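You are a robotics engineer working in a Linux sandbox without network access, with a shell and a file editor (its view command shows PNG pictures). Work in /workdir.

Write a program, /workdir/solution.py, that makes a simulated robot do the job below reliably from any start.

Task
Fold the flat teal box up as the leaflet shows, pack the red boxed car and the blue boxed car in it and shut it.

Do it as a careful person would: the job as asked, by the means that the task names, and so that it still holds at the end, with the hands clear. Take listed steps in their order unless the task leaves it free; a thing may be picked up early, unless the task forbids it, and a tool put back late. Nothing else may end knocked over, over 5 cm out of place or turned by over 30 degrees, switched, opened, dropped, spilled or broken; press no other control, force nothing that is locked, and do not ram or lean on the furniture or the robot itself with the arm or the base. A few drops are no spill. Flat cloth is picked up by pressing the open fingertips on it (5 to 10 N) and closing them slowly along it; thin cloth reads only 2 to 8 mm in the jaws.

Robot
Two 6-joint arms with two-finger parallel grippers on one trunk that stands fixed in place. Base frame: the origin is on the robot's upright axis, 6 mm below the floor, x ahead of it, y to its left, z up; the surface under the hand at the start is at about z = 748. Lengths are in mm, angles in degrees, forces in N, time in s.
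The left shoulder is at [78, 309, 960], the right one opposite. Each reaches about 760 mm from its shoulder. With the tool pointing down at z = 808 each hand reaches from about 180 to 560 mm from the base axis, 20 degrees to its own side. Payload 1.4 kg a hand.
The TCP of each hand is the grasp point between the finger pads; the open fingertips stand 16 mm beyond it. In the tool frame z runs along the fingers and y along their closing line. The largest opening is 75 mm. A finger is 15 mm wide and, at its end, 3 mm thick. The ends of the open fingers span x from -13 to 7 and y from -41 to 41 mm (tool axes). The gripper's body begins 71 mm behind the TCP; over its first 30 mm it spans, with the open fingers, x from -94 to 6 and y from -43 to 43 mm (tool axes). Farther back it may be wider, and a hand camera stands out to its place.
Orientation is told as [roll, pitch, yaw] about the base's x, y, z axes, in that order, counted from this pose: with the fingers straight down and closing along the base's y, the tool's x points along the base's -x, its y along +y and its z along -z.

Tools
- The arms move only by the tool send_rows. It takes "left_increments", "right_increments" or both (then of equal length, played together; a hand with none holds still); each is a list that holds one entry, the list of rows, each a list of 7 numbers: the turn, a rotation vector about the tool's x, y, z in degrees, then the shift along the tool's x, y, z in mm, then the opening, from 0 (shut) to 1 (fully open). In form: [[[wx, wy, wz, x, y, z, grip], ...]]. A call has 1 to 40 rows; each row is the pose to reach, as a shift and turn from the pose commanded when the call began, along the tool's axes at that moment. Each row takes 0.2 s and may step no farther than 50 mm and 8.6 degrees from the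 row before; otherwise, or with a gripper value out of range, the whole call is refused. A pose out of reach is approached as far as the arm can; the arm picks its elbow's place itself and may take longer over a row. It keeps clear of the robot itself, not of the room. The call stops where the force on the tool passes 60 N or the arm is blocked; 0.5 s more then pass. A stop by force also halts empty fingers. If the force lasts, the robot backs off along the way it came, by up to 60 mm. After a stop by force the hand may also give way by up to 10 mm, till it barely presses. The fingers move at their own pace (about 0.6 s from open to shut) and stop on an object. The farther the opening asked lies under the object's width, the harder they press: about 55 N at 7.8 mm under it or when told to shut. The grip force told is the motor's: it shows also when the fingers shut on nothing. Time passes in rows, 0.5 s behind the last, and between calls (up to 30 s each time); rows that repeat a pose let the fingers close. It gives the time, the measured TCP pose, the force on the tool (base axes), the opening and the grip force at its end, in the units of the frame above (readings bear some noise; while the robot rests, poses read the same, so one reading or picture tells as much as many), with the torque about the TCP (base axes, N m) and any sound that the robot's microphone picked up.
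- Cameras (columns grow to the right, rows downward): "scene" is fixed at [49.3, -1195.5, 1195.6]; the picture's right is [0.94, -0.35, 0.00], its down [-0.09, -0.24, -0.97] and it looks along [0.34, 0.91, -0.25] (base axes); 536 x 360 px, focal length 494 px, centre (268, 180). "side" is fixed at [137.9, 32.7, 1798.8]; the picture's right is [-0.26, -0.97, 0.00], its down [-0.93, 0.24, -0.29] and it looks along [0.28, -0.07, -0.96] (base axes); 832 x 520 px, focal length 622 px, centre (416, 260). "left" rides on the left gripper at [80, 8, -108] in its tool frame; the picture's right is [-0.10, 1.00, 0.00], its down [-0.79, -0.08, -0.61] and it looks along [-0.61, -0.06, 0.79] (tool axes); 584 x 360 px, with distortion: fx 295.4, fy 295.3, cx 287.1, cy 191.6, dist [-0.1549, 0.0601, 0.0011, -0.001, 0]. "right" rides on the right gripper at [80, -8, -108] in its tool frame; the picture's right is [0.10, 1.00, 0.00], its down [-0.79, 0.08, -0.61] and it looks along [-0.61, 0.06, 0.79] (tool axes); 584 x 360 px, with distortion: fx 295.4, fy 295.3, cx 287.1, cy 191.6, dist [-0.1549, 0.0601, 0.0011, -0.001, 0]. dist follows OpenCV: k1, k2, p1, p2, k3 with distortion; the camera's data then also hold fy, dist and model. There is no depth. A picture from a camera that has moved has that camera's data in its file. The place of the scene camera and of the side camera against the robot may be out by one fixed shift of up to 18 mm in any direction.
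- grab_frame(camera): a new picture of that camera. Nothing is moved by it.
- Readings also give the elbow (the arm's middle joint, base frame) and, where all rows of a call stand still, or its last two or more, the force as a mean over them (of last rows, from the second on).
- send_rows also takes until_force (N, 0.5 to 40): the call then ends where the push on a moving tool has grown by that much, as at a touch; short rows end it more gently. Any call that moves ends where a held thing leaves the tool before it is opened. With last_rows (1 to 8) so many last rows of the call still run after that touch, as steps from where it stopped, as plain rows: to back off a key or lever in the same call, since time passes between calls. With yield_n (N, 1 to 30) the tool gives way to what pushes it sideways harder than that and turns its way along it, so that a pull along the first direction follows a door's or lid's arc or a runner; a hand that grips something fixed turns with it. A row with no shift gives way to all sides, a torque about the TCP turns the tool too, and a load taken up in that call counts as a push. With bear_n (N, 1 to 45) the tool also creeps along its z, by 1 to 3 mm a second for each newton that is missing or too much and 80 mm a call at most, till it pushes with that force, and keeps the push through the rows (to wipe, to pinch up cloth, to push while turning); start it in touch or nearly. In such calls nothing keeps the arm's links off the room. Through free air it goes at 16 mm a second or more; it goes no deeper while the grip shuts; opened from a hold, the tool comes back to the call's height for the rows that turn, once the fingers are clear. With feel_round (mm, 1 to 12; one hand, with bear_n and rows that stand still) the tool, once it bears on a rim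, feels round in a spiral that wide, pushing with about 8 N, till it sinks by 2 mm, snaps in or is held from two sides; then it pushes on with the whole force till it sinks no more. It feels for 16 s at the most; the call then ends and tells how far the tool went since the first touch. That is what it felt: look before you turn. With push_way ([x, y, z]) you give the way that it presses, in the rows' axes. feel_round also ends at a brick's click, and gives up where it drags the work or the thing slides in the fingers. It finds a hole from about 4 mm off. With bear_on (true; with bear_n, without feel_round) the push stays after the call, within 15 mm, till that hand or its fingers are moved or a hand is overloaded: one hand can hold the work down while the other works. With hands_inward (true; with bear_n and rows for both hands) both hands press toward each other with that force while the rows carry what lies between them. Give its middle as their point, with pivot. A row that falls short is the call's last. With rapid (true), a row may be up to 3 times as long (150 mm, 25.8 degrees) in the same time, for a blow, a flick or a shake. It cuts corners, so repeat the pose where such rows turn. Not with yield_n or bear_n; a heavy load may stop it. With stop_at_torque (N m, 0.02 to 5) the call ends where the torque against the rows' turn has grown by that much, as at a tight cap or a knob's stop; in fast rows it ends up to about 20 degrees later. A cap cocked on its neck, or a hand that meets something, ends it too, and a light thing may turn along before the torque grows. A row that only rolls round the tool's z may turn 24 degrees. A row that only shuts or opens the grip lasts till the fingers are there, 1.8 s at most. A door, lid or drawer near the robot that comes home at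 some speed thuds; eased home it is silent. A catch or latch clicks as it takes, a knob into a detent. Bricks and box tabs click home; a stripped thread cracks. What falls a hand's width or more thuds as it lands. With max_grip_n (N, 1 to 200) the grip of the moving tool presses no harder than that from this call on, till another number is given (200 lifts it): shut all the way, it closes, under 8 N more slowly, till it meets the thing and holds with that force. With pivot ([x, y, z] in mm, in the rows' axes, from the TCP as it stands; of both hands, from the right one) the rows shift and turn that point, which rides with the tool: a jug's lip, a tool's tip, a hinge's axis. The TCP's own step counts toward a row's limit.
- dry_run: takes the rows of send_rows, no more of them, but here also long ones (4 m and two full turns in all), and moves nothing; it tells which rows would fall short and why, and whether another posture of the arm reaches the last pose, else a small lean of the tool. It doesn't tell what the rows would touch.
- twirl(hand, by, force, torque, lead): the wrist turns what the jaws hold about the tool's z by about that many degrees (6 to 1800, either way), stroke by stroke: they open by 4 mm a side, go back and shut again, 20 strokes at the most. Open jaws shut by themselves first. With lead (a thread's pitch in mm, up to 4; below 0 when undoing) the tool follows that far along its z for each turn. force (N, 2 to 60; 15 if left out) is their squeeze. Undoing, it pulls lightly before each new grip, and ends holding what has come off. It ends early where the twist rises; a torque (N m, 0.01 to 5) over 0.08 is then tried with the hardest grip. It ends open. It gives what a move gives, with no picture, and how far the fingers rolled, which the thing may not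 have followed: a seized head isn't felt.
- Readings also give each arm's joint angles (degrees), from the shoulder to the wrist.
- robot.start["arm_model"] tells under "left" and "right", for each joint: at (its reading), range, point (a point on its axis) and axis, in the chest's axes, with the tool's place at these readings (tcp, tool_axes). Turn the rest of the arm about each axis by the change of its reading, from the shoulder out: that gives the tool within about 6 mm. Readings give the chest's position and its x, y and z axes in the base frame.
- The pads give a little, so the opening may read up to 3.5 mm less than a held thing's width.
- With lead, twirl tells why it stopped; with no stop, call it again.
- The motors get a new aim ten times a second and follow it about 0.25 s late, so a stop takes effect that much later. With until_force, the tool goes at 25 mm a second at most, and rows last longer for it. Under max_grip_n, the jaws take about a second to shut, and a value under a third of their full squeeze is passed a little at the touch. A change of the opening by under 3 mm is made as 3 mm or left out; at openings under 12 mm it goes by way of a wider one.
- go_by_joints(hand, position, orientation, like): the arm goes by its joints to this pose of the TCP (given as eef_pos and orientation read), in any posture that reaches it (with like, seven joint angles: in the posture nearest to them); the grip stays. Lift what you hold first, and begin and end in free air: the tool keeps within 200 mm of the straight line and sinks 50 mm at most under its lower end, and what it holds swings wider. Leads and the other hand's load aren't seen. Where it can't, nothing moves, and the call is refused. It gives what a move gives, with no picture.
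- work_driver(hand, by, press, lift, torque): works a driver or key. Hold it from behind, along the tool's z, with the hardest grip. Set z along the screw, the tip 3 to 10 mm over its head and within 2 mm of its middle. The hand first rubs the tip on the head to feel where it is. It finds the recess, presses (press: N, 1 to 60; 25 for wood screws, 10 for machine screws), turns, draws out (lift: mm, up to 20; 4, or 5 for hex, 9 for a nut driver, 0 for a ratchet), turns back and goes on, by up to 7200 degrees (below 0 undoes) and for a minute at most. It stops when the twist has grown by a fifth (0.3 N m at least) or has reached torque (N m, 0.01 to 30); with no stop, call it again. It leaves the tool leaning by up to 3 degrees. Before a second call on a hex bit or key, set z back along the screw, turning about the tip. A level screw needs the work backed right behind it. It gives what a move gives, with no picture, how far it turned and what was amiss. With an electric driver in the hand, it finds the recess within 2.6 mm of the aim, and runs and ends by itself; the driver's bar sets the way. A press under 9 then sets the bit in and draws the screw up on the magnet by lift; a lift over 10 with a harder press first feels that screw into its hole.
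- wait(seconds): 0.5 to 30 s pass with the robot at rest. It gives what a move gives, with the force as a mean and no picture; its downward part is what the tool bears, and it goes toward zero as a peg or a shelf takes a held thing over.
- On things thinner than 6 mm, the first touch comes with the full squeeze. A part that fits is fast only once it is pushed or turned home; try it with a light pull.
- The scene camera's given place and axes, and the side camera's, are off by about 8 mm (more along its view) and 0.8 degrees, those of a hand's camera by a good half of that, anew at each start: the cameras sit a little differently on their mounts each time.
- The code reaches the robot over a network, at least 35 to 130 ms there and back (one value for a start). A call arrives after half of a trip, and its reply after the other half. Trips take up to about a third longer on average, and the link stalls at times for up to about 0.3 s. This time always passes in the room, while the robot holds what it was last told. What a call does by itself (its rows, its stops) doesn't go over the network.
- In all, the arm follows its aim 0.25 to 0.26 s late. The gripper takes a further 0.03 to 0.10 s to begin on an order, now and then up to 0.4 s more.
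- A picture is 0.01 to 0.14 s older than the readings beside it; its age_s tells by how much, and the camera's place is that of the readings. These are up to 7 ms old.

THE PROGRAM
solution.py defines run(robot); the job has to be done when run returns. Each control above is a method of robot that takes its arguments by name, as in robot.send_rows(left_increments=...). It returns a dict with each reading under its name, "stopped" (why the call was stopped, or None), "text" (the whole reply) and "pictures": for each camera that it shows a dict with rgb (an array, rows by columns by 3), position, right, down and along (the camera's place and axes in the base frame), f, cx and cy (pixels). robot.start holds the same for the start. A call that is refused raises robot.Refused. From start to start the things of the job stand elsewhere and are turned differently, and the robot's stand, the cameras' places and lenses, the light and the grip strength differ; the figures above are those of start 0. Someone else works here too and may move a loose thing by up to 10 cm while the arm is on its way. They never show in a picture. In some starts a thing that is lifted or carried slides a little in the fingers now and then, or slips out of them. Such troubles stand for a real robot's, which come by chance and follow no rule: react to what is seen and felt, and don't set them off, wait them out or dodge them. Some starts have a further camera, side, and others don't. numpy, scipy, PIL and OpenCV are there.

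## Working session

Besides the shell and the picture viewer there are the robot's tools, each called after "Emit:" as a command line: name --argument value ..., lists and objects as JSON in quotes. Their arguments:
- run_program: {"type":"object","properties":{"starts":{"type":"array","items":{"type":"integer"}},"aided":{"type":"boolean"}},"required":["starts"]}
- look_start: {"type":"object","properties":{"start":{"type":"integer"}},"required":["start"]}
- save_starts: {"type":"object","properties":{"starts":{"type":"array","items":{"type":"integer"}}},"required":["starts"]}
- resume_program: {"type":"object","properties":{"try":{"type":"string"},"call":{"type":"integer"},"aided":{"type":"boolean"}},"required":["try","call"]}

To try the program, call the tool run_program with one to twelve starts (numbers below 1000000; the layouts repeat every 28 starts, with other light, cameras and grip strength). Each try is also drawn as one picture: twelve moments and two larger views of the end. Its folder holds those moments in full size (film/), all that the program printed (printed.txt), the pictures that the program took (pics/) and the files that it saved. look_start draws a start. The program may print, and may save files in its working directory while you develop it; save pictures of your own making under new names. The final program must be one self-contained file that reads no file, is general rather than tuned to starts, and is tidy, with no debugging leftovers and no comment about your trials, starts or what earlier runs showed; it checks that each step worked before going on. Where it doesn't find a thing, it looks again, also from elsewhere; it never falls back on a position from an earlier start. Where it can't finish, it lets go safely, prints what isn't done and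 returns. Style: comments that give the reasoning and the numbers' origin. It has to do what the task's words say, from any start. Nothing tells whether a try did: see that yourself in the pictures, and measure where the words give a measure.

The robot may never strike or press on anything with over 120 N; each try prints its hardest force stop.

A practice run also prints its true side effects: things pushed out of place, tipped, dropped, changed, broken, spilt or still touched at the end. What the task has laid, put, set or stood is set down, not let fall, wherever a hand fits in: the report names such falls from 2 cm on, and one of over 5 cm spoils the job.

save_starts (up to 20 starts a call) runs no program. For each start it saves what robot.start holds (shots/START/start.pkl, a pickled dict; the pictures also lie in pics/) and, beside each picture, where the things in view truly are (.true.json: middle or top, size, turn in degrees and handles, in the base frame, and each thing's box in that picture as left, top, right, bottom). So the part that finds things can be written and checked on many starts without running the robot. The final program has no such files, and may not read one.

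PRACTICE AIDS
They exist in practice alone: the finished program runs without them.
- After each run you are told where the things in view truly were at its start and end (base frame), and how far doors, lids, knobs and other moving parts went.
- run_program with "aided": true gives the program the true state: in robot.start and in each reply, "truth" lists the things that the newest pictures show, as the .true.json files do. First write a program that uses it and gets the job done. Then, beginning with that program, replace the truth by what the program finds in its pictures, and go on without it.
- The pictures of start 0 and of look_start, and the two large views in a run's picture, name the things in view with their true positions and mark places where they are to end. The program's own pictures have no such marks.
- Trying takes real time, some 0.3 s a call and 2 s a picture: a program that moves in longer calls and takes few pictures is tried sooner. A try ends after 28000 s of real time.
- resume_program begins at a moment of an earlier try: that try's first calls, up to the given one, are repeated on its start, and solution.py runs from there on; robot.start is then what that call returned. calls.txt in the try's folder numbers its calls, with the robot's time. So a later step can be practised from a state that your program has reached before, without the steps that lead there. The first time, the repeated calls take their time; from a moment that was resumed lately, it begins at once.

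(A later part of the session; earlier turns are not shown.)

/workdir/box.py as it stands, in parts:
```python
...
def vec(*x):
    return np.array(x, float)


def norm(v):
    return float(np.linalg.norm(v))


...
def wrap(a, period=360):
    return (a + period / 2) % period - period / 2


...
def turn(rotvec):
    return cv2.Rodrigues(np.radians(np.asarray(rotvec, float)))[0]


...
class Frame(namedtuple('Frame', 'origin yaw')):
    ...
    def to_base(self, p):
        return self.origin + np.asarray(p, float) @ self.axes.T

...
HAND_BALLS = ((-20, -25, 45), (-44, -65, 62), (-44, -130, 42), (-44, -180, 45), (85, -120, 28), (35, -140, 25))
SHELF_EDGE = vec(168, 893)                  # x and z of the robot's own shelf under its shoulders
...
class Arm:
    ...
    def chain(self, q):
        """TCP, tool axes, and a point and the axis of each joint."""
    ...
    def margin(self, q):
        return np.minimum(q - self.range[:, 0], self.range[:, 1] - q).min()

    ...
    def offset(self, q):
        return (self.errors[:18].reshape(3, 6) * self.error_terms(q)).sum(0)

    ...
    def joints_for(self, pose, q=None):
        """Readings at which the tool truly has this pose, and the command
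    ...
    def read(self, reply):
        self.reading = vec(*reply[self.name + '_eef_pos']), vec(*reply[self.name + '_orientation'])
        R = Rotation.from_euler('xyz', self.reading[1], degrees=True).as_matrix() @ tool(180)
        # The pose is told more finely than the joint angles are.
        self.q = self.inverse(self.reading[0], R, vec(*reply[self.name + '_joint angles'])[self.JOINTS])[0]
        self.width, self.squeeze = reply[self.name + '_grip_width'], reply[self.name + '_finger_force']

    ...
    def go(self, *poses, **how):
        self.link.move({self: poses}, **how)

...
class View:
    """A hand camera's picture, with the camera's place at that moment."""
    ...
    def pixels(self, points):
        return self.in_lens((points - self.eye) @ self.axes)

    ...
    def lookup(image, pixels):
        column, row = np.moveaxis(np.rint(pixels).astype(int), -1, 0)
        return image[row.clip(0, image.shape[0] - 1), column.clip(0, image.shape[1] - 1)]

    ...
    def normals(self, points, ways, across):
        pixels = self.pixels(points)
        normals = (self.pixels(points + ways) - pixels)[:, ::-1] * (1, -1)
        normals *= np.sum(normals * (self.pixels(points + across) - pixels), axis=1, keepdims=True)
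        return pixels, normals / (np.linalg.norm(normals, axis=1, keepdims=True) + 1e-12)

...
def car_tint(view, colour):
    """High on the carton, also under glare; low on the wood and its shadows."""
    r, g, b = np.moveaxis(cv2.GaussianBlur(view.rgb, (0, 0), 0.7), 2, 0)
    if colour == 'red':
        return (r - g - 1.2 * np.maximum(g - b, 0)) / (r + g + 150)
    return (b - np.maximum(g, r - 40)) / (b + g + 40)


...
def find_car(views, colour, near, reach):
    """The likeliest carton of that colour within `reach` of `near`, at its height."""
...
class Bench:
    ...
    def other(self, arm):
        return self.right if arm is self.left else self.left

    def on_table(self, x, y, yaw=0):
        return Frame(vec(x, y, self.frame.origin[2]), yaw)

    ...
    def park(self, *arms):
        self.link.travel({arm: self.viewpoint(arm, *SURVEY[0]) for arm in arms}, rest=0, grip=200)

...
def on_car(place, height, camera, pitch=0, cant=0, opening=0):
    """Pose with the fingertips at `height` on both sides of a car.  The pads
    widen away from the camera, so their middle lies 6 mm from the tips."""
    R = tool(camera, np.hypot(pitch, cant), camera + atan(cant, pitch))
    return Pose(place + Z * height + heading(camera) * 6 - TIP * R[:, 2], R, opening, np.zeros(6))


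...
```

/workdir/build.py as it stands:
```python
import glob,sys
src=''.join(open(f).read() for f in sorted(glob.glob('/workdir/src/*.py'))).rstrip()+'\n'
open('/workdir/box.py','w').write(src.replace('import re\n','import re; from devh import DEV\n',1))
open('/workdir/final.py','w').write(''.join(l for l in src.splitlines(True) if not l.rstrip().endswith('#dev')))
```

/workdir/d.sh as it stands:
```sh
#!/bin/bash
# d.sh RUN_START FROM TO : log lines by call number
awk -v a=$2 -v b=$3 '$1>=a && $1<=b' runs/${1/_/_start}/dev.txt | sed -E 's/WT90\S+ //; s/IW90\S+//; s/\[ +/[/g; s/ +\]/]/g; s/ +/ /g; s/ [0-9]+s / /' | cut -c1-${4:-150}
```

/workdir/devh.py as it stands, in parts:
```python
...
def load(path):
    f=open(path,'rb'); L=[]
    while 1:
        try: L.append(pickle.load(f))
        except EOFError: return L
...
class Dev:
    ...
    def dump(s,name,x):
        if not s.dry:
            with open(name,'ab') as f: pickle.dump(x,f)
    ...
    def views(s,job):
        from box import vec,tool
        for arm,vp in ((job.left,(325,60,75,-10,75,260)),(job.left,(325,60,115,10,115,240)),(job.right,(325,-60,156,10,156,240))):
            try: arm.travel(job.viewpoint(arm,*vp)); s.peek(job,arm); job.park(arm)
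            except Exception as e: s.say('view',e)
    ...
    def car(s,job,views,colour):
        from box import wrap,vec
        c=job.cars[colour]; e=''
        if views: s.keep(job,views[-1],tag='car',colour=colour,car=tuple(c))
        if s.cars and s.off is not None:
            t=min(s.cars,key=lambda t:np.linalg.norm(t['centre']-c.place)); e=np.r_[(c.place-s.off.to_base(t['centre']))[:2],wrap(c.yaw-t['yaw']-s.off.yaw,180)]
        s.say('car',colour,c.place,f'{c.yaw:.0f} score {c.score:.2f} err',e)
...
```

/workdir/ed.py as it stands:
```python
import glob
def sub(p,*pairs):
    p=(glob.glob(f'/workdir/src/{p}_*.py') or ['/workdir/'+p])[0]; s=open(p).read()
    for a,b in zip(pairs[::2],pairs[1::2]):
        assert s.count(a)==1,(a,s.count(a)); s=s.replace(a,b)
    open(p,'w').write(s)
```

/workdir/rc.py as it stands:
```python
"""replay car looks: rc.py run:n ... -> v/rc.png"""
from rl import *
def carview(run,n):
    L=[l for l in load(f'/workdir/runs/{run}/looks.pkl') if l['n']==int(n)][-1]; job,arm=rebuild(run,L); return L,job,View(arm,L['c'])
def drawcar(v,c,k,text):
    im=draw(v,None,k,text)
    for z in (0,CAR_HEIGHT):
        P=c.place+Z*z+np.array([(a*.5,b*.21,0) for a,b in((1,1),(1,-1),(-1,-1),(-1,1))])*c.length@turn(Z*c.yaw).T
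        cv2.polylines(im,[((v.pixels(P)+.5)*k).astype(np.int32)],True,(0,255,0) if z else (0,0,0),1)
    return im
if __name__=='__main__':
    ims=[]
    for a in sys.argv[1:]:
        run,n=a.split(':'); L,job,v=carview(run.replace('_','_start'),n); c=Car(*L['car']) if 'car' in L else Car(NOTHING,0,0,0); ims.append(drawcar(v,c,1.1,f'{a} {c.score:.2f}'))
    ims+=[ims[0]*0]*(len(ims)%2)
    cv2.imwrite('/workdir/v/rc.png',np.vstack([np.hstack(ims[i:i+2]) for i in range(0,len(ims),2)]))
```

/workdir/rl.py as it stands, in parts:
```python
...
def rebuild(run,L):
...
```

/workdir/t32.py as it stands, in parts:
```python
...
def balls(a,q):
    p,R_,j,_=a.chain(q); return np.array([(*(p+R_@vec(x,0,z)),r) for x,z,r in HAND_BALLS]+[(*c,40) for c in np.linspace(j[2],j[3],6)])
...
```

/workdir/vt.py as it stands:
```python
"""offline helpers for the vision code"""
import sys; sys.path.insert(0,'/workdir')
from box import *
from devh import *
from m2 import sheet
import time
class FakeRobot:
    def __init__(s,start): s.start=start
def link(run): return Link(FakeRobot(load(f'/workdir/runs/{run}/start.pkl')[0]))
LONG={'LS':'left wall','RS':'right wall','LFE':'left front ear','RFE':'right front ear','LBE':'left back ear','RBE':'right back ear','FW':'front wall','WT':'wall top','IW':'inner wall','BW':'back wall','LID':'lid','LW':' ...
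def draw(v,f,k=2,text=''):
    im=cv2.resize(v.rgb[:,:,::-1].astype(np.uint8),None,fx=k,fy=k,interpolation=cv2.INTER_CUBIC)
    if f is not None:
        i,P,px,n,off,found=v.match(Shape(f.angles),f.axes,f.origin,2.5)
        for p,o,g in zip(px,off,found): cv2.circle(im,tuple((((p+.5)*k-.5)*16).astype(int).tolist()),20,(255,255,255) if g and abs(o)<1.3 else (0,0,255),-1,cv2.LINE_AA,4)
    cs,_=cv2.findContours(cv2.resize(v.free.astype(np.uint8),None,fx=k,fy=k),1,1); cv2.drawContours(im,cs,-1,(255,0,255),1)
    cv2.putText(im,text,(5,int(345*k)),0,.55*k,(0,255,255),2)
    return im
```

```bash
cd /workdir && cat t22.py; ./d.sh 081_19 19 75 130; python t22.py 081_19:38 && echo ok
```

```text
from rc import *
ims=[]
for a in sys.argv[1:]:
    run,n=a.split(':'); L,job,v=carview(run.replace('_','_start'),n); c=Car(*L['car'])
    t=car_tint(v,L['colour']); ims.append(np.hstack([drawcar(v,c,1,f'{a} {c.score:.2f}'),cv2.applyColorMap(np.clip((t+.2)*500,0,255).astype(np.uint8),cv2.COLORMAP_TURBO)[:drawcar(v,c,1,'').shape[0]]]))
cv2.imwrite('v/rc.png',np.vstack(ims))
19 misfits [1.4 1.7 0.9 0.9 0.7 0.7 0.2 0.2 0.1 0.1 2.6]
19 anchor [-3.1 -1.7 -0.6] -0.5
19 car red [412. 384. 741.4] 48 score 0.45 err [-2.4 6.6 2.]
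19 car blue [309. -114. 741.4] -8 score 0.51 err [0.6 -1.3 -0.]
19 SAVED 1
21 car blue [308. -113. 741.4] -8 score 0.79 err [-0.4 -0.3 -0.]
23 gripped blue [172. 0. 0.] [302.5 -114.1 749.9] 0.0 g7 <308 77 742 4 0> 
23 TROUBLE the blue car is not between the fingers lay_out:1728 put_aside:1239 pick_car:1202 
33 let go 
35 look l 0.99/215 [-1.7 -2.1 0.7 -0.]
38 car blue [276. -198. 741.4] 5 score 0.23 err [-86.7 -6.8 0.5]
38 TROUBLE the blue car is not where it was lay_out:1728 put_aside:1239 pick_car:1192 
48 let go 
50 look l 0.99/214 [-1.7 -2. 0.6 -0.]
53 car blue [396.5 -216. 741.4] 100 score 0.32 err [33.8 -24.8 -84.5]
55 car blue [361. -190.5 741.4] 5 score 0.52 err [-1.7 0.7 0.5]
57 car blue [361. -190.5 741.4] 2 score 0.46 err [-1.7 0.7 -2.]
59 car blue [361. -190.5 741.4] 2 score 0.41 err [-1.7 0.7 -2.]
61 car blue [361. -190.5 741.4] 2 score 0.41 err [-1.7 0.7 -2.]
64 car blue [400. 180. 741.4] 0 score 0.00 err [-14.4 -197.4 -45.5]
66 car blue [338. -104.5 741.4] 68 score 0.10 err [-24.7 86.7 63.]
68 car blue [335.5 -101.5 741.4] 65 score 0.10 err [-27.2 89.7 60.5]
70 car blue [394.5 -98.5 741.4] 68 score 0.08 err [31.8 92.7 63.]
72 car blue [400.5 -103. 741.4] 88 score 0.07 err [37.8 88.2 83.]
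73 TROUBLE the blue car is not in sight lay_out:1728 put_aside:1235 seek_car:1005 
ok
```

```bash
cd /workdir && python t22.py 081_19:38 081_19:55 081_19:57; cat rc.py t23.py
```

```text
"""replay car looks: rc.py run:n ... -> v/rc.png"""
from rl import *
def carview(run,n):
    L=[l for l in load(f'/workdir/runs/{run}/looks.pkl') if l['n']==int(n)][-1]; job,arm=rebuild(run,L); return L,job,View(arm,L['c'])
def drawcar(v,c,k,text):
    im=draw(v,None,k,text)
    for z in (0,CAR_HEIGHT):
        P=c.place+Z*z+np.array([(a*.5,b*.21,0) for a,b in((1,1),(1,-1),(-1,-1),(-1,1))])*c.length@turn(Z*c.yaw).T
        cv2.polylines(im,[((v.pixels(P)+.5)*k).astype(np.int32)],True,(0,255,0) if z else (0,0,0),1)
    return im
if __name__=='__main__':
    ims=[]
    for a in sys.argv[1:]:
        run,n=a.split(':'); L,job,v=carview(run.replace('_','_start'),n); c=Car(*L['car']) if 'car' in L else Car(NOTHING,0,0,0); ims.append(drawcar(v,c,1.1,f'{a} {c.score:.2f}'))
    ims+=[ims[0]*0]*(len(ims)%2)
    cv2.imwrite('/workdir/v/rc.png',np.vstack([np.hstack(ims[i:i+2]) for i in range(0,len(ims),2)]))
from rl import *
import box
from multiprocessing import Pool
import glob,os
def one(run):
    Ls=load(f'/workdir/runs/{run}/looks.pkl')
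    j1,_,_,off=pickle.load(open(f'/workdir/runs/{run}/state_1.pkl','rb'))
    def err(c,cars):
        t=min(cars,key=lambda t:norm(t['centre']-c.place)); return f"{c.score*100:.0f}/{norm((c.place-off.to_base(t['centre']))[:2]):.0f},{abs(wrap(c.yaw-t['yaw']-off.yaw,180)):.0f}"
    views=[];cars=[];out=[]
    for L in Ls:
        if L['tag'] not in('survey','car'): continue
        job,arm=rebuild(run,L)
        for a,b in zip(job.arms,j1.arms): a.errors=b.errors
        arm.q=L['q']; v=View(arm,L['c'])
        if L['tag']=='survey': views.append(v); cars+=L['cars']
        elif L['cars'] and (L['car'][3]>.5 or L['n'] in(70,103)): out.append(L['colour'][0]+err(find_car([v],L['colour'],L['car'][0]+(7,3,0),110),L['cars']))
    s=[err(find_car(views,c,j1.on_table(400,180*s).origin,280),cars) for c,s in (('red',1),('blue',-1))]
    return run[9:]+' '+' '.join(s)+' | '+' '.join(out)
if __name__=='__main__':
    runs={os.path.basename(r).split('_')[1]:os.path.basename(r) for r in sorted(glob.glob('/workdir/runs/06[1-6]*')+glob.glob('/workdir/runs/073*')) if os.path.exists(r+'/state_1.pkl')}
    if sys.argv[1:]: runs={r:os.path.basename(r) for a in sys.argv[1:] for r in sorted(glob.glob(f'/workdir/runs/{a}*'))}
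    print(*Pool(2).map(one,runs.values()),sep='\n')
```

View /workdir/v/rc.png

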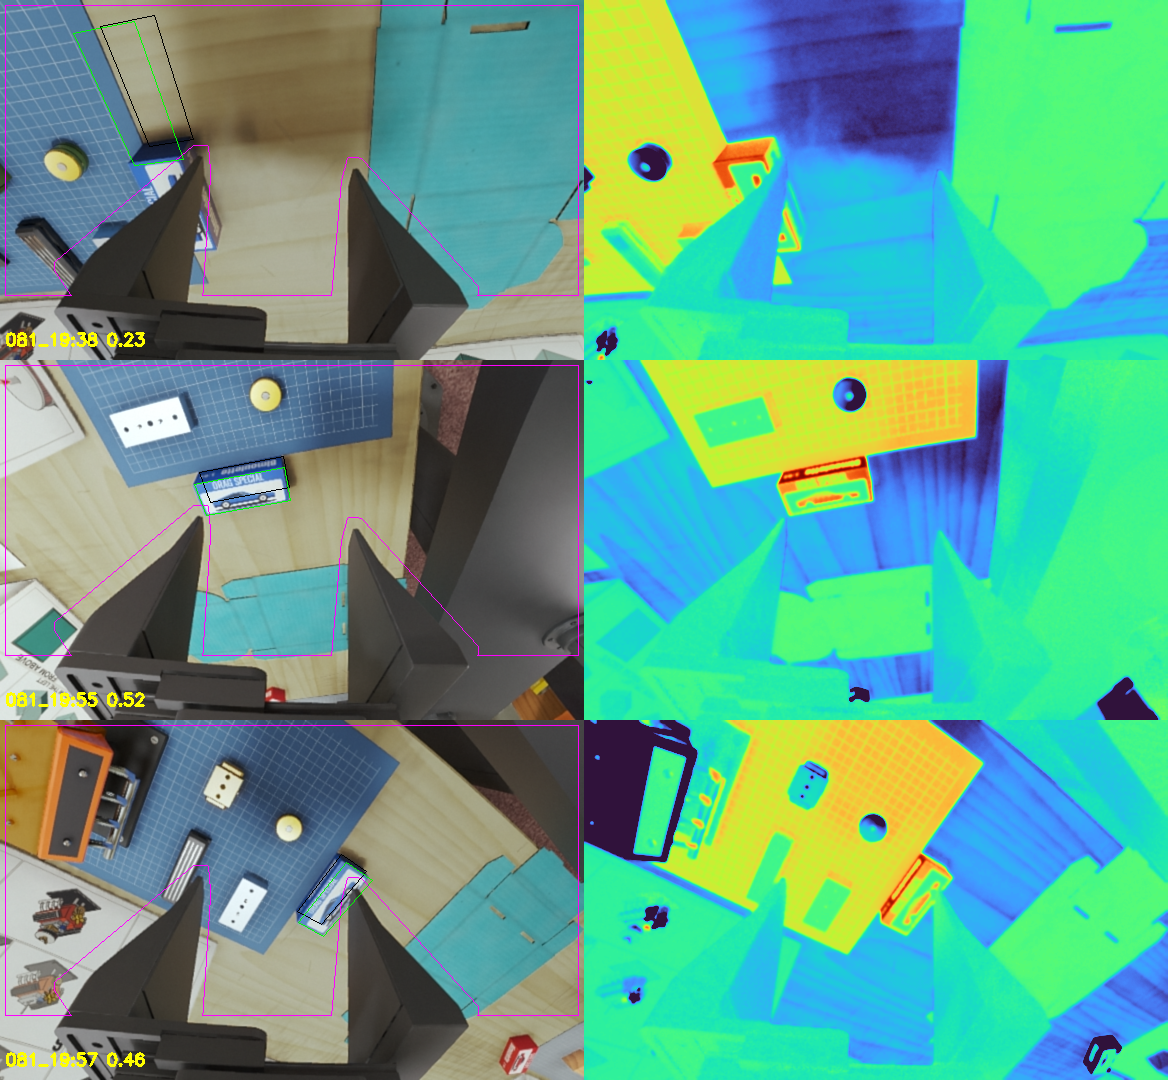

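```bash
cd /workdir && cat > t33.py <<'EOF'
"""collect car views with truth into one pickle"""
from rl import *
import glob,os
out=[]
for r in sorted(glob.glob('runs/073_*')+glob.glob('runs/081_*')+glob.glob('runs/06[1-6]_*')):
    run=os.path.basename(r)
    if not os.path.exists(r+'/state_1.pkl'): continue
    if any(o['start']==run.split('_')[1] for o in out) and run<'081': continue
    Ls=load(r+'/looks.pkl'); j1,_,_,off=pickle.load(open(r+'/state_1.pkl','rb')); views=[];cars=[]
    def slim(v):
        for k in ('cyan','teal','arm'): delattr(v,k)
        v.lens={k:x for k,x in v.lens.items() if k!='rgb'}; v.rgb=v.rgb.astype(np.uint8); return v
    def tr(cars): return [(*off.to_base(t['centre'])[:2],j1.frame.origin[2],t['yaw']+off.yaw) for t in cars]
    for L in Ls:
        if L['tag'] not in('survey','car'): continue
        job,arm=rebuild(run,L)
        for a,b in zip(job.arms,j1.arms): a.errors=b.errors
        arm.q=L['q']; v=slim(View(arm,L['c']))
        if L['tag']=='survey': views.append(v); cars+=L['cars']
        elif L['cars'] and (L['car'][3]>.38): out.append(dict(start=run.split('_')[1],name=f"{run}:{L['n']}",views=[v],colour=L['colour'],near=L['car'][0]+(7,3,0),reach=110,cars=tr(L['cars'])))
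    for c,s in (('red',1),('blue',-1)): out.append(dict(start=run.split('_')[1],name=f'{run}:survey',views=views,colour=c,near=j1.on_table(400,180*s).origin,reach=280,cars=tr(cars)))
pickle.dump(out,open('carset.pkl','wb')); print(len(out))
EOF
python t33.py && cat > t34.py <<'EOF'
from devh import *; from box import *
S=pickle.load(open('carset.pkl','rb')); seen=set()
for e in S:
    if 'survey' not in e['name'] or e['colour']!='blue' or e['start'] in seen: continue
    seen.add(e['start']); t=min(e['cars'],key=lambda t:t[1]); car=[];mat=[]
    for v in e['views'][4:]:
        v.rgb=v.rgb.astype(np.float32); T=car_tint(v,'blue'); P=vec(*t[:3])+np.array([(a*43,b*18,z) for a in(-1,1) for b in(-1,1) for z in(0,28)])@turn(Z*t[3]).T
        m=np.zeros(T.shape,np.uint8); cv2.fillConvexPoly(m,cv2.convexHull(v.pixels(P).astype(np.int32)),1); m=(m>0)&v.free
        if m.sum()>300: car.append(v.rgb[m&(T>np.percentile(T[m],70))])
        G=np.array([(x,y,t[2]) for x in range(260,460,4) for y in range(-480,-300,4) if np.hypot(x-t[0],y-t[1])>70]); px=v.pixels(G); k=v.lookup(v.free,px)&(v.lookup(T,px)>.03); mat.append(v.lookup(v.rgb,px)[k])
    f=lambda c:f'{c.round()} t{(c[2]-c[1])/(c[2]+c[1]+40):.2f} gr{(c[1]-c[0])/(c[2]+c[1]+40):.2f}'
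    print(e['start'],f(np.median(np.concatenate(car),0)),'| mat',f(np.median(np.concatenate(mat),0)))
EOF
python t34.py
```

```text
181
start0 [ 60.  77. 126.] t0.20 gr0.07 | mat [ 56.  82. 118.] t0.15 gr0.11
start14 [ 63.  96. 135.] t0.14 gr0.12 | mat [ 62. 105. 128.] t0.08 gr0.16
start15 [ 65. 100. 156.] t0.19 gr0.12 | mat [ 65. 115. 138.] t0.08 gr0.17Traceback (most recent call last):
  File "/workdir/t34.py", line 12, in <module>
    print(e['start'],f(np.median(np.concatenate(car),0)),'| mat',f(np.median(np.concatenate(mat),0)))
                                 ~~~~~~~~~~~~~~^^^^^
ValueError: need at least one array to concatenate
```

```bash
cd /workdir && sed -i "s/^    print(e\['start'\]/    if car: print(e['start']/" t34.py && python t34.py 2>/dev/null; cat > t35.py <<'EOF'
"""score the car detector on carset: true score, error, and best false score"""
from devh import *; import box,sys; from box import *
from multiprocessing import Pool
S=pickle.load(open('carset.pkl','rb'))
if sys.argv[1:]: exec(open(sys.argv[1]).read(),box.__dict__)
def one(k):
    e=S[k]
    for v in e['views']: v.rgb=v.rgb.astype(np.float32)
    c=box.find_car(e['views'],e['colour'],e['near'],e['reach']); t=min(e['cars'],key=lambda t:norm(t[:3]-c.place)); d=norm(t[:3]-c.place); a=abs(wrap(c.yaw-t[3],180)); f=0
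    if 'survey' in e['name']:
        cs=box.car_scores; box.car_scores=lambda T,P,*x:cs(T,P,*x)-9*(np.linalg.norm(P-c.place,axis=1)<45)
        f=box.find_car(e['views'],e['colour'],e['near'],e['reach']).score; box.car_scores=cs
    return e['name'].replace('_start','_'),e['colour'],c.score,d,a,f
if __name__=='__main__':
    R=Pool(2).map(one,range(len(S)),4)
    for col in('red','blue'):
        for sv in(1,0):
            r=[x for x in R if x[1]==col and ('survey' in x[0])==sv]; ok=sorted([x for x in r if x[3]<12 and x[4]<12],key=lambda x:x[2])
            print(col,'survey' if sv else 'close',len(r),f'median {np.median([x[2] for x in ok]):.2f} err {np.mean([x[3] for x in ok]):.1f},{np.mean([x[4] for x in ok]):.1f} low',*[f'{x[0]}={x[2]:.2f}' for x in ok[:5]],'WRONG',*[f'{x[0]}={x[2]:.2f}/{x[3]:.0f},{x[4]:.0f}' for x in r if x not in ok],'false',*[f'{x:.2f}' for x in sorted(x[5] for x in r)[-3:] if sv])
EOF
time python t35.py
```

```text
start0 [ 60.  77. 126.] t0.20 gr0.07 | mat [ 56.  82. 118.] t0.15 gr0.11
start14 [ 63.  96. 135.] t0.14 gr0.12 | mat [ 62. 105. 128.] t0.08 gr0.16
start15 [ 65. 100. 156.] t0.19 gr0.12 | mat [ 65. 115. 138.] t0.08 gr0.17
start101 [ 77. 101. 162.] t0.20 gr0.08 | mat [ 99. 143. 192.] t0.13 gr0.12
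start102 [ 78.  90. 143.] t0.19 gr0.04 | mat [139. 154. 212.] t0.14 gr0.04
start1 [ 65.  78. 131.] t0.21 gr0.05 | mat [108. 159. 176.] t0.05 gr0.14
start2 [ 58.  78. 119.] t0.17 gr0.08 | mat [ 98. 131. 163.] t0.10 gr0.10
start3 [ 69. 109. 148.] t0.13 gr0.13 | mat [ 72. 128. 150.] t0.07 gr0.18
start4 [108. 130. 173.] t0.13 gr0.06 | mat [ 65. 121. 135.] t0.05 gr0.19
start5 [ 78. 120. 186.] t0.19 gr0.12 | mat [ 83. 146. 158.] t0.03 gr0.18
start7 [113. 134. 186.] t0.14 gr0.06 | mat [ 92. 127. 167.] t0.12 gr0.10
start8 [ 69.  93. 154.] t0.21 gr0.08 | mat [141. 178. 210.] t0.07 gr0.09
start9 [ 49.  70. 121.] t0.22 gr0.09 | mat [ 63.  98. 124.] t0.10 gr0.13
start10 [ 68.  93. 150.] t0.20 gr0.09 | mat [ 80. 112. 163.] t0.16 gr0.10
start11 [47. 57. 94.] t0.19 gr0.05 | mat [ 76. 126. 176.] t0.15 gr0.15
start12 [ 48.  73. 107.] t0.15 gr0.11 | mat [ 63. 110. 138.] t0.10 gr0.16
start13 [ 98. 119. 166.] t0.14 gr0.06 | mat [119. 143. 183.] t0.11 gr0.07
start16 [146. 156. 179.] t0.06 gr0.03 | mat [ 59.  90. 148.] t0.21 gr0.11
start17 [ 63.  88. 137.] t0.18 gr0.09 | mat [ 69. 112. 125.] t0.05 gr0.16
start18 [ 70.  78. 117.] t0.17 gr0.03 | mat [ 82. 103. 130.] t0.10 gr0.08
start19 [ 70.  99. 161.] t0.21 gr0.10 | mat [ 90. 126. 157.] t0.10 gr0.11
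red survey 26 median 0.62 err 2.8,1.6 low 081_19:survey=0.45 081_4:survey=0.48 073_4:survey=0.48 061_14:survey=0.50 081_13:survey=0.52 WRONG false 0.24 0.26 0.26
red close 57 median 0.89 err 3.1,0.9 low 081_13:352=0.41 073_4:68=0.42 081_13:367=0.64 073_5:21=0.66 081_4:66=0.74 WRONG false
blue survey 26 median 0.53 err 2.2,2.0 low 062_102:survey=0.29 081_18:survey=0.35 081_13:survey=0.41 081_17:survey=0.43 081_16:survey=0.45 WRONG 061_6:survey=0.32/16,3 false 0.27 0.27 0.28
blue close 72 median 0.90 err 2.9,1.2 low 081_16:33=0.45 073_2:21=0.48 081_19:21=0.53 081_19:55=0.53 073_7:485=0.54 WRONG 061_6:31=0.41/162,30 061_6:33=0.19/34,62 081_19:59=0.24/112,90 081_19:61=0.13/21,13 081_19:96=0.12/43,43 false
real	2m48.602s
user	5m15.961s
sys	0m14.407s
```

```bash
cd /workdir && cat > t36.py <<'EOF'
from devh import *; from box import *
S=pickle.load(open('carset.pkl','rb')); ims=[]
for col in('red','blue'):
    E=[e for e in S if 'survey' not in e['name'] and e['colour']==col]
    pick=E[::4][:12] if col=='red' else [e for e in E if e['name'].replace('_start','_') in('081_16:33','073_2:21','081_19:21','081_19:55','073_7:485','061_6:31')]+E[::4]
    for e in pick[:24]:
        v=e['views'][0]; t=min(e['cars'],key=lambda t:norm(t[:3]-e['near']))
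        G=np.stack(np.meshgrid(np.arange(-65,65,.7),np.arange(-42,42,.7),[28.]),-1)[:,:,0]@turn(Z*t[3]).T+t[:3]; px=v.pixels(G).astype(np.float32)
        im=cv2.remap(v.rgb,px[...,0],px[...,1],1)[...,::-1].copy(); cv2.putText(im,e['name'].replace('_start','_'),(2,10),0,.35,(0,255,255)); ims.append(im)
ims+=[ims[0]*0]*(-len(ims)%6)
cv2.imwrite('v/rc.png',np.vstack([np.hstack(ims[i:i+6]) for i in range(0,len(ims),6)]))
EOF
python t36.py
```

```text
(no output)
```

View /workdir/v/rc.png

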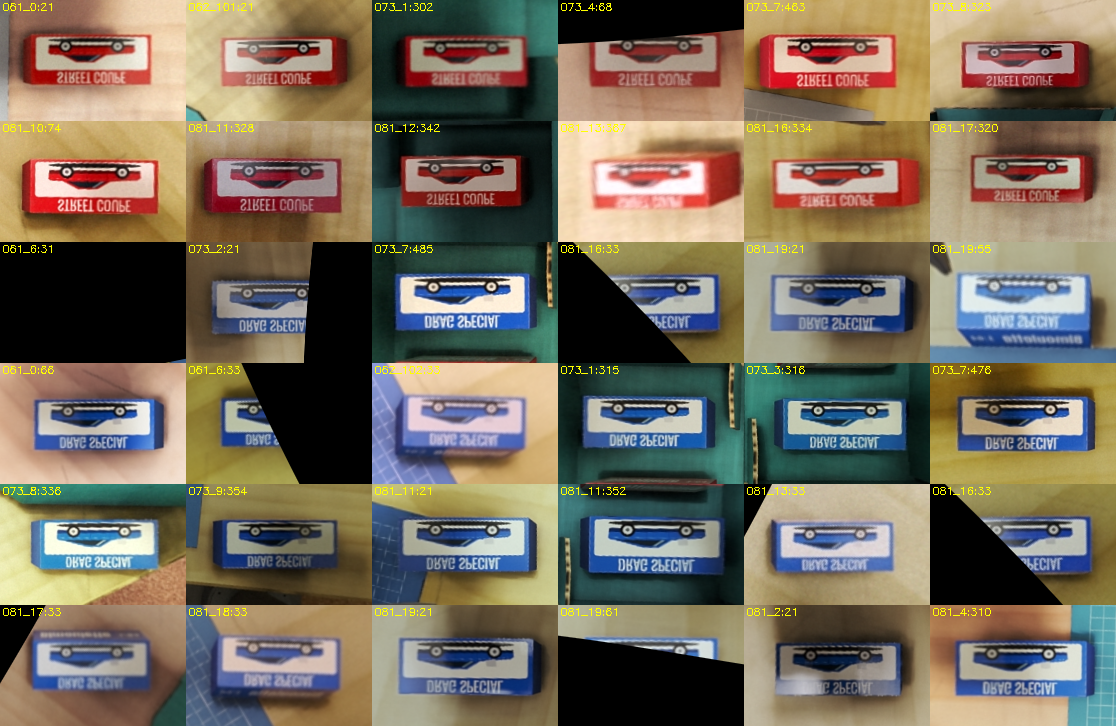

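```bash
cd /workdir && cat > t37.py <<'EOF'
from devh import *; from box import *
S=pickle.load(open('carset.pkl','rb')); NX,NY=18,7
G=np.array([((i+.5)/NX-.5,((j+.5)/NY-.5)*.42,0) for j in range(NY) for i in range(NX)]); T=[];Ls=[]
for e in [e for e in S if 'survey' not in e['name']][::2]:
    v=e['views'][0]; v.rgb=v.rgb.astype(np.float32); t=min(e['cars'],key=lambda t:norm(t[:3]-e['near'])); c=find_car([v],e['colour'],vec(*t[:3]),5)
    if c.score<.85: continue
    yaw=t[3]+wrap(c.yaw-t[3],180); px=v.pixels(c.place+Z*28+c.length*G@turn(Z*yaw).T); w=map_coordinates(cv2.GaussianBlur(v.rgb,(0,0),2.5).min(2),px.T[::-1],order=1); T.append((w-w.mean())/w.std()); Ls.append(c.length)
M=np.mean(T,0); print(len(T),np.unique(Ls,return_counts=True),np.sort([np.corrcoef(t,M)[0,1] for t in T]).round(2).tolist())
for r in np.rint((M-M.min())/np.ptp(M)*9).astype(int).reshape(NY,NX): print(''.join(map(str,r)))
EOF
python t37.py
```

```text
39 (array([82.5, 86. , 89.5, 93. ]), array([13,  7,  8, 11])) [0.64, 0.64, 0.83, 0.83, 0.84, 0.84, 0.84, 0.85, 0.85, 0.85, 0.87, 0.87, 0.87, 0.87, 0.88, 0.88, 0.88, 0.9, 0.9, 0.9, 0.9, 0.92, 0.92, 0.92, 0.92, 0.93, 0.94, 0.94, 0.94, 0.94, 0.95, 0.95, 0.97, 0.97, 0.97, 0.97, 0.97, 0.97, 0.97]
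366543322223334553
398544444344445883
398222000002333883
399986312478888983
388888888888888883
211254543344441112
322244443444441122
```

```bash
cd /workdir && cat > src/f_cars.py <<'EOF'

# ---------------------------------------------------------- seeing the cars

Car = namedtuple('Car', 'place yaw length score')
CAR_LENGTH, CAR_HEIGHT = 86, 28             # middle of the sizes; the width is 0.42 of the length
CAR_SCORE = 0.45                            # a carton scores 0.5 to 1, other things of its colour less
# Points along the four sides of a carton, in lengths, with their outward normals.
CAR_RIM = np.array([(a, s * 0.21, 0, s) for s in (-1, 1) for a in np.linspace(-0.43, 0.43, 6)]
                   + [(s * 0.5, a, s, 0) for s in (-1, 1) for a in np.linspace(-0.16, 0.16, 6)])
# How white the print on a carton's top is: a car on a white panel, and a band with its name.
CAR_PRINT = vec(*map(int, '366533322223334553'
                          '398544444444445883'
                          '398222000002333883'
                          '399986312478888983'
                          '388888888888888883'
                          '211244444444441112'
                          '222244444444441122'))
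CAR_TOP = np.array([(x / 18, y * 0.06) for y in range(-3, 4) for x in np.arange(-8.5, 9)])


def car_images(view, colour):
    """A tint that is high on the carton, also under glare, and low on the wood
    and its shadows; and the whiteness."""
    r, g, b = rgb = np.moveaxis(cv2.GaussianBlur(view.rgb, (0, 0), 0.7), 2, 0)
    if colour == 'red':
        tint = (r - g - 1.2 * np.maximum(g - b, 0)) / (r + g + 150)
    else:
        tint = (b - np.maximum(g, r - 40)) / (b + g + 40)
    return tint, cv2.GaussianBlur(rgb.min(0), (0, 0), 1)


def sample(image, pixels):
    return map_coordinates(image, np.moveaxis(pixels, -1, 0)[::-1], order=1, mode='nearest')


def outline_marks(view, tint, places, axes, length, margin):
    """How clearly the tint ends at each side of a carton, and how much of that side is in view."""
    rim, out = places[:, None] + length * CAR_RIM[:, :2] @ axes.T, CAR_RIM[:, 2:] @ axes.T
    # The outline runs along the foot of the sides in view and the top of the others.
    outline = rim + Z * CAR_HEIGHT * (np.sum((view.eye - rim) * out, axis=2, keepdims=True) < 0)
    pixels = view.pixels(np.array([outline + k * margin * out for k in (-1.2, -0.7, -0.2, 1.3)]))
    *inside, outside = sample(tint, pixels)             # one of the inner probes meets the top's thin border
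    free = view.lookup(view.free, pixels[0])
    return np.array([np.tanh((np.max(inside, axis=0) - outside) / 0.1) * free, free]).reshape(2, -1, 4, 6).mean(3)


def print_marks(view, tint, white, places, axes, length):
    """How like the print a carton's top is, either way round, and how much of it is in view."""
    pixels = view.pixels(places[:, None] + Z * CAR_HEIGHT + length * CAR_TOP @ axes.T)
    free = view.lookup(view.free, pixels)
    weights = free / (free.sum(1, keepdims=True) + 1e-6)

    def covariance(a, b):
        return np.sum(weights * a * b, -1) - np.sum(weights * a, -1) * np.sum(weights * b, -1)

    prints, white = np.array([[CAR_PRINT], [CAR_PRINT[::-1]]]), sample(white, pixels).astype(float)
    likeness = covariance(prints, white) / np.sqrt((covariance(prints, prints) + .1) * (covariance(white, white) + 20))
    coloured = np.clip(-covariance(prints, view.lookup(tint, pixels)) / 0.03, 0, 1)
    seen = np.tile(free.mean(1) ** 2, (2, 1))
    return np.array([(likeness * coloured * seen).T, seen.T])


def car_scores(images, places, yaw, length, margin):
    """How well a carton shows at each of the places, from 0 to 1.  The print
    counts most, since the outline is lost against a mat of the same colour."""
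    axes = turn(Z * yaw)[:, :2]
    total, seen = sum(np.dstack([outline_marks(view, tint, places, axes, length, margin),
                                 print_marks(view, tint, white, places, axes, length)])
                      for view, (tint, white) in images.items())
    marks = total / np.maximum(seen, 1)
    return np.sort(marks[:, :4], axis=1) @ vec(.12, .12, .08, .08) + 0.6 * marks[:, 4:].max(1)


def find_car(views, colour, near, reach):
    """The likeliest carton of that colour within `reach` of `near`, at its height."""
    def grid(centre, half, step):
        steps = np.arange(-half, half + 0.1, step)
        return centre + np.array([(x, y, 0) for x in steps for y in steps])

    images, places = {view: car_images(view, colour) for view in views}, grid(near, reach, 5)
    places = places[np.any([view.lookup(cv2.dilate(tint, np.ones((35, 35))) * view.free > 0.07,
                                        view.pixels(places + Z * CAR_HEIGHT / 2))
                            for view, (tint, _) in images.items()], axis=0)]
    best = Car(near, 0, CAR_LENGTH, 0)
    if len(places) == 0:
        return best
    yaws = np.arange(0, 180, 10)
    scores = np.array([car_scores(images, places, yaw, CAR_LENGTH, 3.5) for yaw in yaws])
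    for _ in range(2):
        k, at = np.unravel_index(scores.argmax(), scores.shape)
        fine = grid(places[at], 6, 1.5)
        for yaw, length in product(yaws[k] + np.arange(-7.5, 8, 2.5), CAR_LENGTH + vec(-7, -3.5, 0, 3.5, 7)):
            found = car_scores(images, fine, yaw, length, 1.5)
            if found.max() > best.score:
                best = Car(fine[found.argmax()], yaw, length, found.max())
        scores[:, np.linalg.norm(places - places[at], axis=1) < 12] = -1
    return best

EOF
python - <<'EOF'
from ed import sub
sub('f','''def sample(image, pixels):
    return map_coordinates(image, np.moveaxis(pixels, -1, 0)[::-1], order=1, mode='nearest')


''','')
sub('d','''class View:
''','''def sample(image, pixels):
    return map_coordinates(image, np.moveaxis(pixels, -1, 0)[::-1], order=1, mode='nearest')


class View:
''','''        before, after = (map_coordinates(image, np.moveaxis(at + s * normals[:, None], 2, 0)[::-1],
                                         order=1, mode='nearest') for s in (-1, 1))
        return before - after
''','''        return sample(image, at - normals[:, None]) - sample(image, at + normals[:, None])
''')
EOF
python build.py; time python t35.py
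```

```text
red survey 26 median 0.73 err 3.1,1.0 low 081_19:survey=0.56 073_2:survey=0.57 081_2:survey=0.58 073_4:survey=0.63 081_4:survey=0.64 WRONG false 0.32 0.32 0.32
red close 57 median 0.89 err 2.8,0.8 low 081_13:352=0.40 073_4:68=0.58 073_8:74=0.67 073_5:21=0.67 081_8:74=0.69 WRONG false
blue survey 26 median 0.69 err 2.5,1.0 low 062_102:survey=0.53 081_13:survey=0.54 081_16:survey=0.59 081_18:survey=0.61 081_19:survey=0.62 WRONG 061_6:survey=0.33/13,3 false 0.35 0.36 0.37
blue close 72 median 0.90 err 2.5,0.9 low 081_16:33=0.47 073_2:21=0.54 081_2:21=0.64 081_19:92=0.67 081_19:57=0.67 WRONG 061_6:31=0.33/157,33 061_6:33=0.09/34,62 081_19:59=0.25/100,85 081_19:61=0.13/22,10 081_19:96=0.12/22,0 false
real	8m36.844s
user	14m28.423s
sys	2m22.874s
```

```bash
cd /workdir && cat > e4.py <<'EOF'
from ed import sub
sub('f',"""                      for view, (tint, white) in images.items())
""","""                      for view, (tint, white) in images.items()
                      if view.lookup(view.free, view.pixels(places + Z * CAR_HEIGHT / 2)).any())
""")
sub('j',"self.frame.origin, 50).score < 0.3 for","self.frame.origin, 50).score < CAR_SCORE for","ATTEMPTS = 5","ATTEMPTS = 8")
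sub('h',"""        grasp = (grasp[0] + wrap(""","""        self.cars[colour] = seen._replace(score=0)       # its place is in doubt until it is set down
        grasp = (grasp[0] + wrap(""","""        try:
            arm.go(*(on_car(place, 8 + height, camera, pitch) for place, height, camera in stops),
                   step=14, swing=6, rest=1)
        finally:
            self.cars[colour] = self.cars[colour]._replace(
                place=self.on_table(*arm.pose()[0][:2]).origin, score=0)
""","""        arm.go(*(on_car(place, 8 + height, camera, pitch) for place, height, camera in stops), step=14, swing=6, rest=1)
""")
sub('b','''    def can_reach(self, *poses, elbow=5):
        """With room to spare in the joints, the elbow bent, and the hand clear of the shelf."""
        def fine(q):
            p, R = self.chain(q)[:2]
            return self.margin(q) > 5 and q[2] > elbow and all(
                norm(np.maximum((p + R @ vec(x, 0, z))[::2] - SHELF_EDGE, 0)) > radius + 8
                for x, z, radius in HAND_BALLS)

        try:
            return all(fine(q) for pose in poses for q in self.joints_for(pose))
''','''    def balls(self, q):
        """Centres and radii of balls that cover the hand and the forearm."""
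        p, R, joints, _ = self.chain(q)
        return ([(p + R @ vec(x, 0, z), radius) for x, z, radius in HAND_BALLS]
                + [(centre, 40) for centre in np.linspace(joints[2], joints[3], 6)])

    def can_reach(self, *poses, elbow=5):
        """With room to spare in the joints, the elbow bent, and clear of the shelf and the parked arm."""
        def clear(centre, radius):
            return (norm(np.maximum(centre[::2] - SHELF_EDGE, 0)) > radius + 8
                    and all(norm(centre - c) > radius + r + 50 for c, r in self.neighbour))

        try:
            return all(self.margin(q) > 5 and q[2] > elbow and all(clear(*ball) for ball in self.balls(q))
                       for pose in poses for q in self.joints_for(pose))
''',"""# the third reading is a fixed joint
""","""# the third reading is a fixed joint
    neighbour = ()                          # the other arm where it parks
""")
sub('d',"""            p, R, joints, _ = arm.chain(arm.q + arm.offset(arm.q))
""","""            p, R = arm.pose()
""","""            balls = [(p + R @ vec(x, 0, z), radius) for x, z, radius in HAND_BALLS]
            balls += [(centre, 40) for centre in np.linspace(joints[2], joints[3], 6)]
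            for centre, radius in balls if arm is not self.arm else ():
""","""            for centre, radius in arm.balls(arm.q + arm.offset(arm.q)) if arm is not self.arm else ():
""")
sub('g',"""            self.park(arm)
        for view in views:
            frames""","""            self.park(arm)
            self.other(arm).neighbour = arm.balls(arm.q)
        for view in views:
            frames""")
EOF
python e4.py; python build.py; cat > t38.py <<'EOF'
from rl import *
import glob,os,time
for r in sorted(glob.glob('runs/08[1-4]_*')):
    for L in load(r+'/looks.pkl'):
        if L['tag']=='peek':
            job,arm=rebuild(os.path.basename(r),L); v=View(arm,L['c']); print(r[5:],f"LID{L['ang']['LID']:.0f}",[f'{find_car([v],c,job.frame.origin,50).score:.2f}' for c in('red','blue')],end='; ')
EOF
python t38.py; echo; ./d.sh 081_2 19 200 135 | grep -E "stance|bites|shut|broken|top|TROUBLE|drag" | head -48
```

```text
081_start10 LID46 ['0.82', '0.88']; 081_start11 LID92 ['0.00', '0.00']; 081_start12 LID95 ['0.00', '0.00']; 081_start13 LID93 ['0.00', '0.00']; 081_start16 LID92 ['0.00', '0.00']; 081_start17 LID44 ['0.53', '0.75']; 081_start17 LID49 ['0.57', '0.77']; 081_start17 LID96 ['0.00', '0.00']; 081_start18 LID43 ['0.58', '0.79']; 081_start18 LID94 ['0.00', '0.00']; 081_start2 LID92 ['0.00', '0.00']; 081_start4 LID45 ['0.55', '0.63']; 082_start4 LID96 ['0.00', '0.00']; 083_start17 LID96 ['0.00', '0.00']; 084_start4 LID43 ['0.51', '0.68']; 084_start4 LID95 ['0.00', '0.00']; 
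29 stance left ('right wall', 20) [-1. 0. 0.2] [-0.2 0. -1.]
35 shut [21.4 -46.4 -7.4] 71.4 g16 
36 broken [20.6 -43.2 -6.4] 55.3 g0 
37 top 61 61 [19.4 -42.8 -4.9] 50.7 g0 
38 stance left ('right wall', 20) [-1. 0. 0.2] [-0.2 0. -1.]
41 bites [(0.28, 0.58), (0.02, 0.58), (0.2, 0.5), (0.07, 0.44), (0.13, 0.45)]
43 shut [22.5 -45.4 -7.6] 68.0 g24 <281 83 733 16 0> 
44 broken [20.8 -40.3 -6.9] 55.2 g0 
45 top 62 61 [19.4 -41.1 -7.1] 50.3 g0 
46 stance left ('right wall', 20) [-1. 0. 0.2] [-0.2 0. -1.]
49 bites [(0.02, 0.58), (0.2, 0.5), (0.07, 0.44), (0.13, 0.45), (0.28, 0.58)]
51 shut [22.1 -50.3 -7.3] 66.8 g26 
52 broken [21.9 -45.5 -6.2] 55.9 g0 
53 top 61 62 [21.9 -46.1 -3.1] 48.7 g0 
54 stance left ('right wall', 20) [-1. 0. 0.2] [-0.2 0. -1.]
57 bites [(0.2, 0.5), (0.07, 0.44), (0.13, 0.45), (0.28, 0.58), (0.02, 0.58)]
59 shut [23.5 -47. -7.5] 70.4 g20 <281 82 733 16 0> 
60 broken [21.6 -42.4 -6.6] 55.9 g0 
61 top 61 62 [20.4 -42.8 -6.7] 51.1 g0 
62 stance left ('right wall', 20) [-1. 0. 0.2] [-0.2 0. -1.]
65 bites [(0.07, 0.44), (0.13, 0.45), (0.28, 0.58), (0.02, 0.58), (0.2, 0.5)]
67 shut [23.3 -46.7 -7.4] 72.9 g16 
68 broken [22.2 -43.7 -6.6] 54.0 g0 
69 top 62 61 [20.9 -43.5 -4.6] 49.6 g0 
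70 stance left ('right wall', 20) [-1. 0. 0.2] [-0.2 0. -1.]
73 bites [(0.13, 0.45), (0.28, 0.58), (0.02, 0.58), (0.2, 0.5), (0.07, 0.44)]
75 shut [24. -45.2 -7.6] 72.2 g17 
76 broken [22.7 -41.8 -6.7] 55.2 g0 
77 top 62 61 [20.9 -41.4 -6.1] 50.5 g0 
78 stance left ('right wall', 20) [-1. 0. 0.2] [-0.2 0. -1.]
81 bites [(0.28, 0.58), (0.02, 0.58), (0.2, 0.5), (0.07, 0.44), (0.13, 0.45)]
83 shut [23.4 -46.5 -7.8] 67.8 g22 <282 81 733 15 0> 
84 broken [21.3 -41.2 -7.3] 56.0 g0 <282 81 733 16 0> 
85 top 61 62 [20.3 -42. -7.2] 51.1 g0 
86 stance left ('right wall', 20) [-1. 0. 0.2] [-0.2 0. -1.]
91 shut [23.3 -45.5 -6.7] 70.1 g21 
92 broken [21.1 -40.7 -6.1] 52.4 g0 
93 top 73 58 [20.5 -42.5 -5.5] 44.7 g0 
94 stance left ('right wall', 20) [-1. 0. 0.2] [-0.2 0. -1.]
97 bites [(0.02, 0.58), (0.2, 0.5), (0.07, 0.44), (0.13, 0.45), (0.28, 0.58)]
99 shut [24.3 -48.4 -6.9] 68.6 g28 <282 80 733 16 0> 
100 broken [22.7 -44. -5.8] 56.8 g0 
101 top 61 61 [22.4 -45.3 -3.1] 48.3 g0 
102 stance left ('right wall', 20) [-1. 0. 0.2] [-0.2 0. -1.]
105 bites [(0.2, 0.5), (0.07, 0.44), (0.13, 0.45), (0.28, 0.58), (0.02, 0.58)]
107 shut [22.9 -45. -7.6] 70.7 g22 <282 80 733 15 0> 
108 broken [21.1 -40.9 -6.4] 53.3 g0 <282 79 733 16 0> 
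109 top 62 61 [19.6 -41.1 -6.4] 48.6 g0 <282 80 733 16 0> 
```

```bash
cd /workdir && cat bites.py; python bites.py 081 | cut -c1-260; ./d.sh 081_2 190 480 135 | grep -E "stance|top|TROUBLE|drag|bring" | cut -c1-90 | awk '{k=$2$3$4$5$6$7$8; if($2=="stance"){if(k!=p)print; p=k} else if($0~/S[0-9]|TROUBLE|drag|bring/) print}'
```

```text
"""strokes per panel: width/grip at shut, and the angle reached"""
import sys,glob,re
for a in sys.argv[1:]:
  for r in sorted(glob.glob(f'/workdir/runs/{a}*')):
    ang={}; out=[]; cur=None; last=None
    for l in open(r+'/dev.txt'):
        w=l.split()
        if w[2] in('look','NOTE','car','stance','bring','bites'): continue
        if w[2]=='shut':
            t=[float(x) for x in re.search(r'\[(.*?)\]',l)[1].split()]; m=re.search(r'\] (\S+) g(\S+)',l)
            n=('LS' if t[1]>0 else 'RS') if t[0]<100 else 'FL' if abs(t[1])<12 else 'LW' if t[1]>0 else 'RW'
            cur=(n,ang.get(n,0),float(m[1]),m[2])
        for k,v in re.findall(r'\b([A-Z]+)(-?\d+)',l): ang[k]=int(v)
        if w[2]=='open' and cur:
            n=cur[0]; out.append((f' |{n} ' if n!=last else '')+(f'({cur[2]:.0f}g{cur[3]})' if cur[1]<8 else '')+str(ang.get(n,0))); last=n
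    print(r[14:],' '.join(out)[:420])
081_start10  |RS (68g16)12 31 68  |LS (69g17)28 68  |RW (67g17)28 90  |LW (67g16)33 91  |FL 69
081_start11  |RS (67g20)30 70  |LS (68g18)30 69  |RW (67g17)30 90  |LW (67g16)38 91  |FL (66g20)39 65
081_start12  |RS (70g18)25 69  |LS (66g18)27 70  |RW (65g18)26  |LW (67g18)25 85 92  |FL (67g20)32 67
081_start13  |RS (67g19)18 38 68  |LS (67g19)18 70  |RW (68g19)26 93  |LW (68g20)15 49 91  |FL (67g18)32 68
081_start16  |RS (68g17)30 69  |LS (68g17)30 68  |RW (72g17)0 38 93  |LW (66g23)34 92  |FL (65g23)37 68
081_start17  |RS (69g18)30 73  |LS (67g20)22 48 67  |RW (69g18)30 93  |LW (66g18)32 92  |FL (68g18)36 68
081_start18  |RS (66g17)29 69  |LS (69g17)30 71  |RW (67g18)30 92  |LW (67g17)34 75 95  |FL (67g18)37 67
081_start19 
081_start2  |RS (71g16)0 (68g24)0 (67g26)0 (70g20)0 (73g16)0 (72g17)0 (68g22)0 (70g21)0 (69g28)0 (71g22)0 (72g16)0 (73g15)0 (71g17)0 (69g22)0 (66g26)0 (71g19)0 (70g17)0 (70g17)0 (71g16)0 (72g15)0  |LS (70g16)0 (69g16)0 (68g14)0 (69g16)0 (69g16)0 (70g16)0 (71g1
081_start4  |RS (68g17)24 64  |LS (68g20)27 70  |RW (68g20)27 90  |LW (70g20)29 92  |FL (67g20)31 70
081_start7  |RS (68g17)0 (68g25)2 (68g26)27 69  |LS (68g28)17 42 69
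081_start8  |RS (67g16)29 70  |LS 69
190 TROUBLE the right wall does not stay up lay_out:1735 raise_side_wall:1365 
203 stance left ('left wall', 20) [-1. 0. 0.2] [-0.2 0. -1.]
364 TROUBLE the left wall does not stay up lay_out:1735 raise_side_wall:1365 
377 stance left ('right wall', 20) [-1. 0. 0.2] [-0.2 0. -1.]
393 top 61 61 [19.2 -41. -6.5] 56.8 g10 RS65
401 top 107 41 [21.2 -41.2 -3.3] 33.0 g0 RS113
408 bring right [0. -81.6 14.5] [334. 0. 0.]
430 stance left ('left wall', 0) [-1. 0. 0.] [0. 0. -1.]
438 top 62 61 [-0.2 45.2 -1.6] 56.8 g11 LS64
446 top 107 41 [0.8 44.2 -1.9] 31.6 g0 LS115
448 stance right ('left wall', 0) [-1. 0. 0.] [0. 0. -1.]
```

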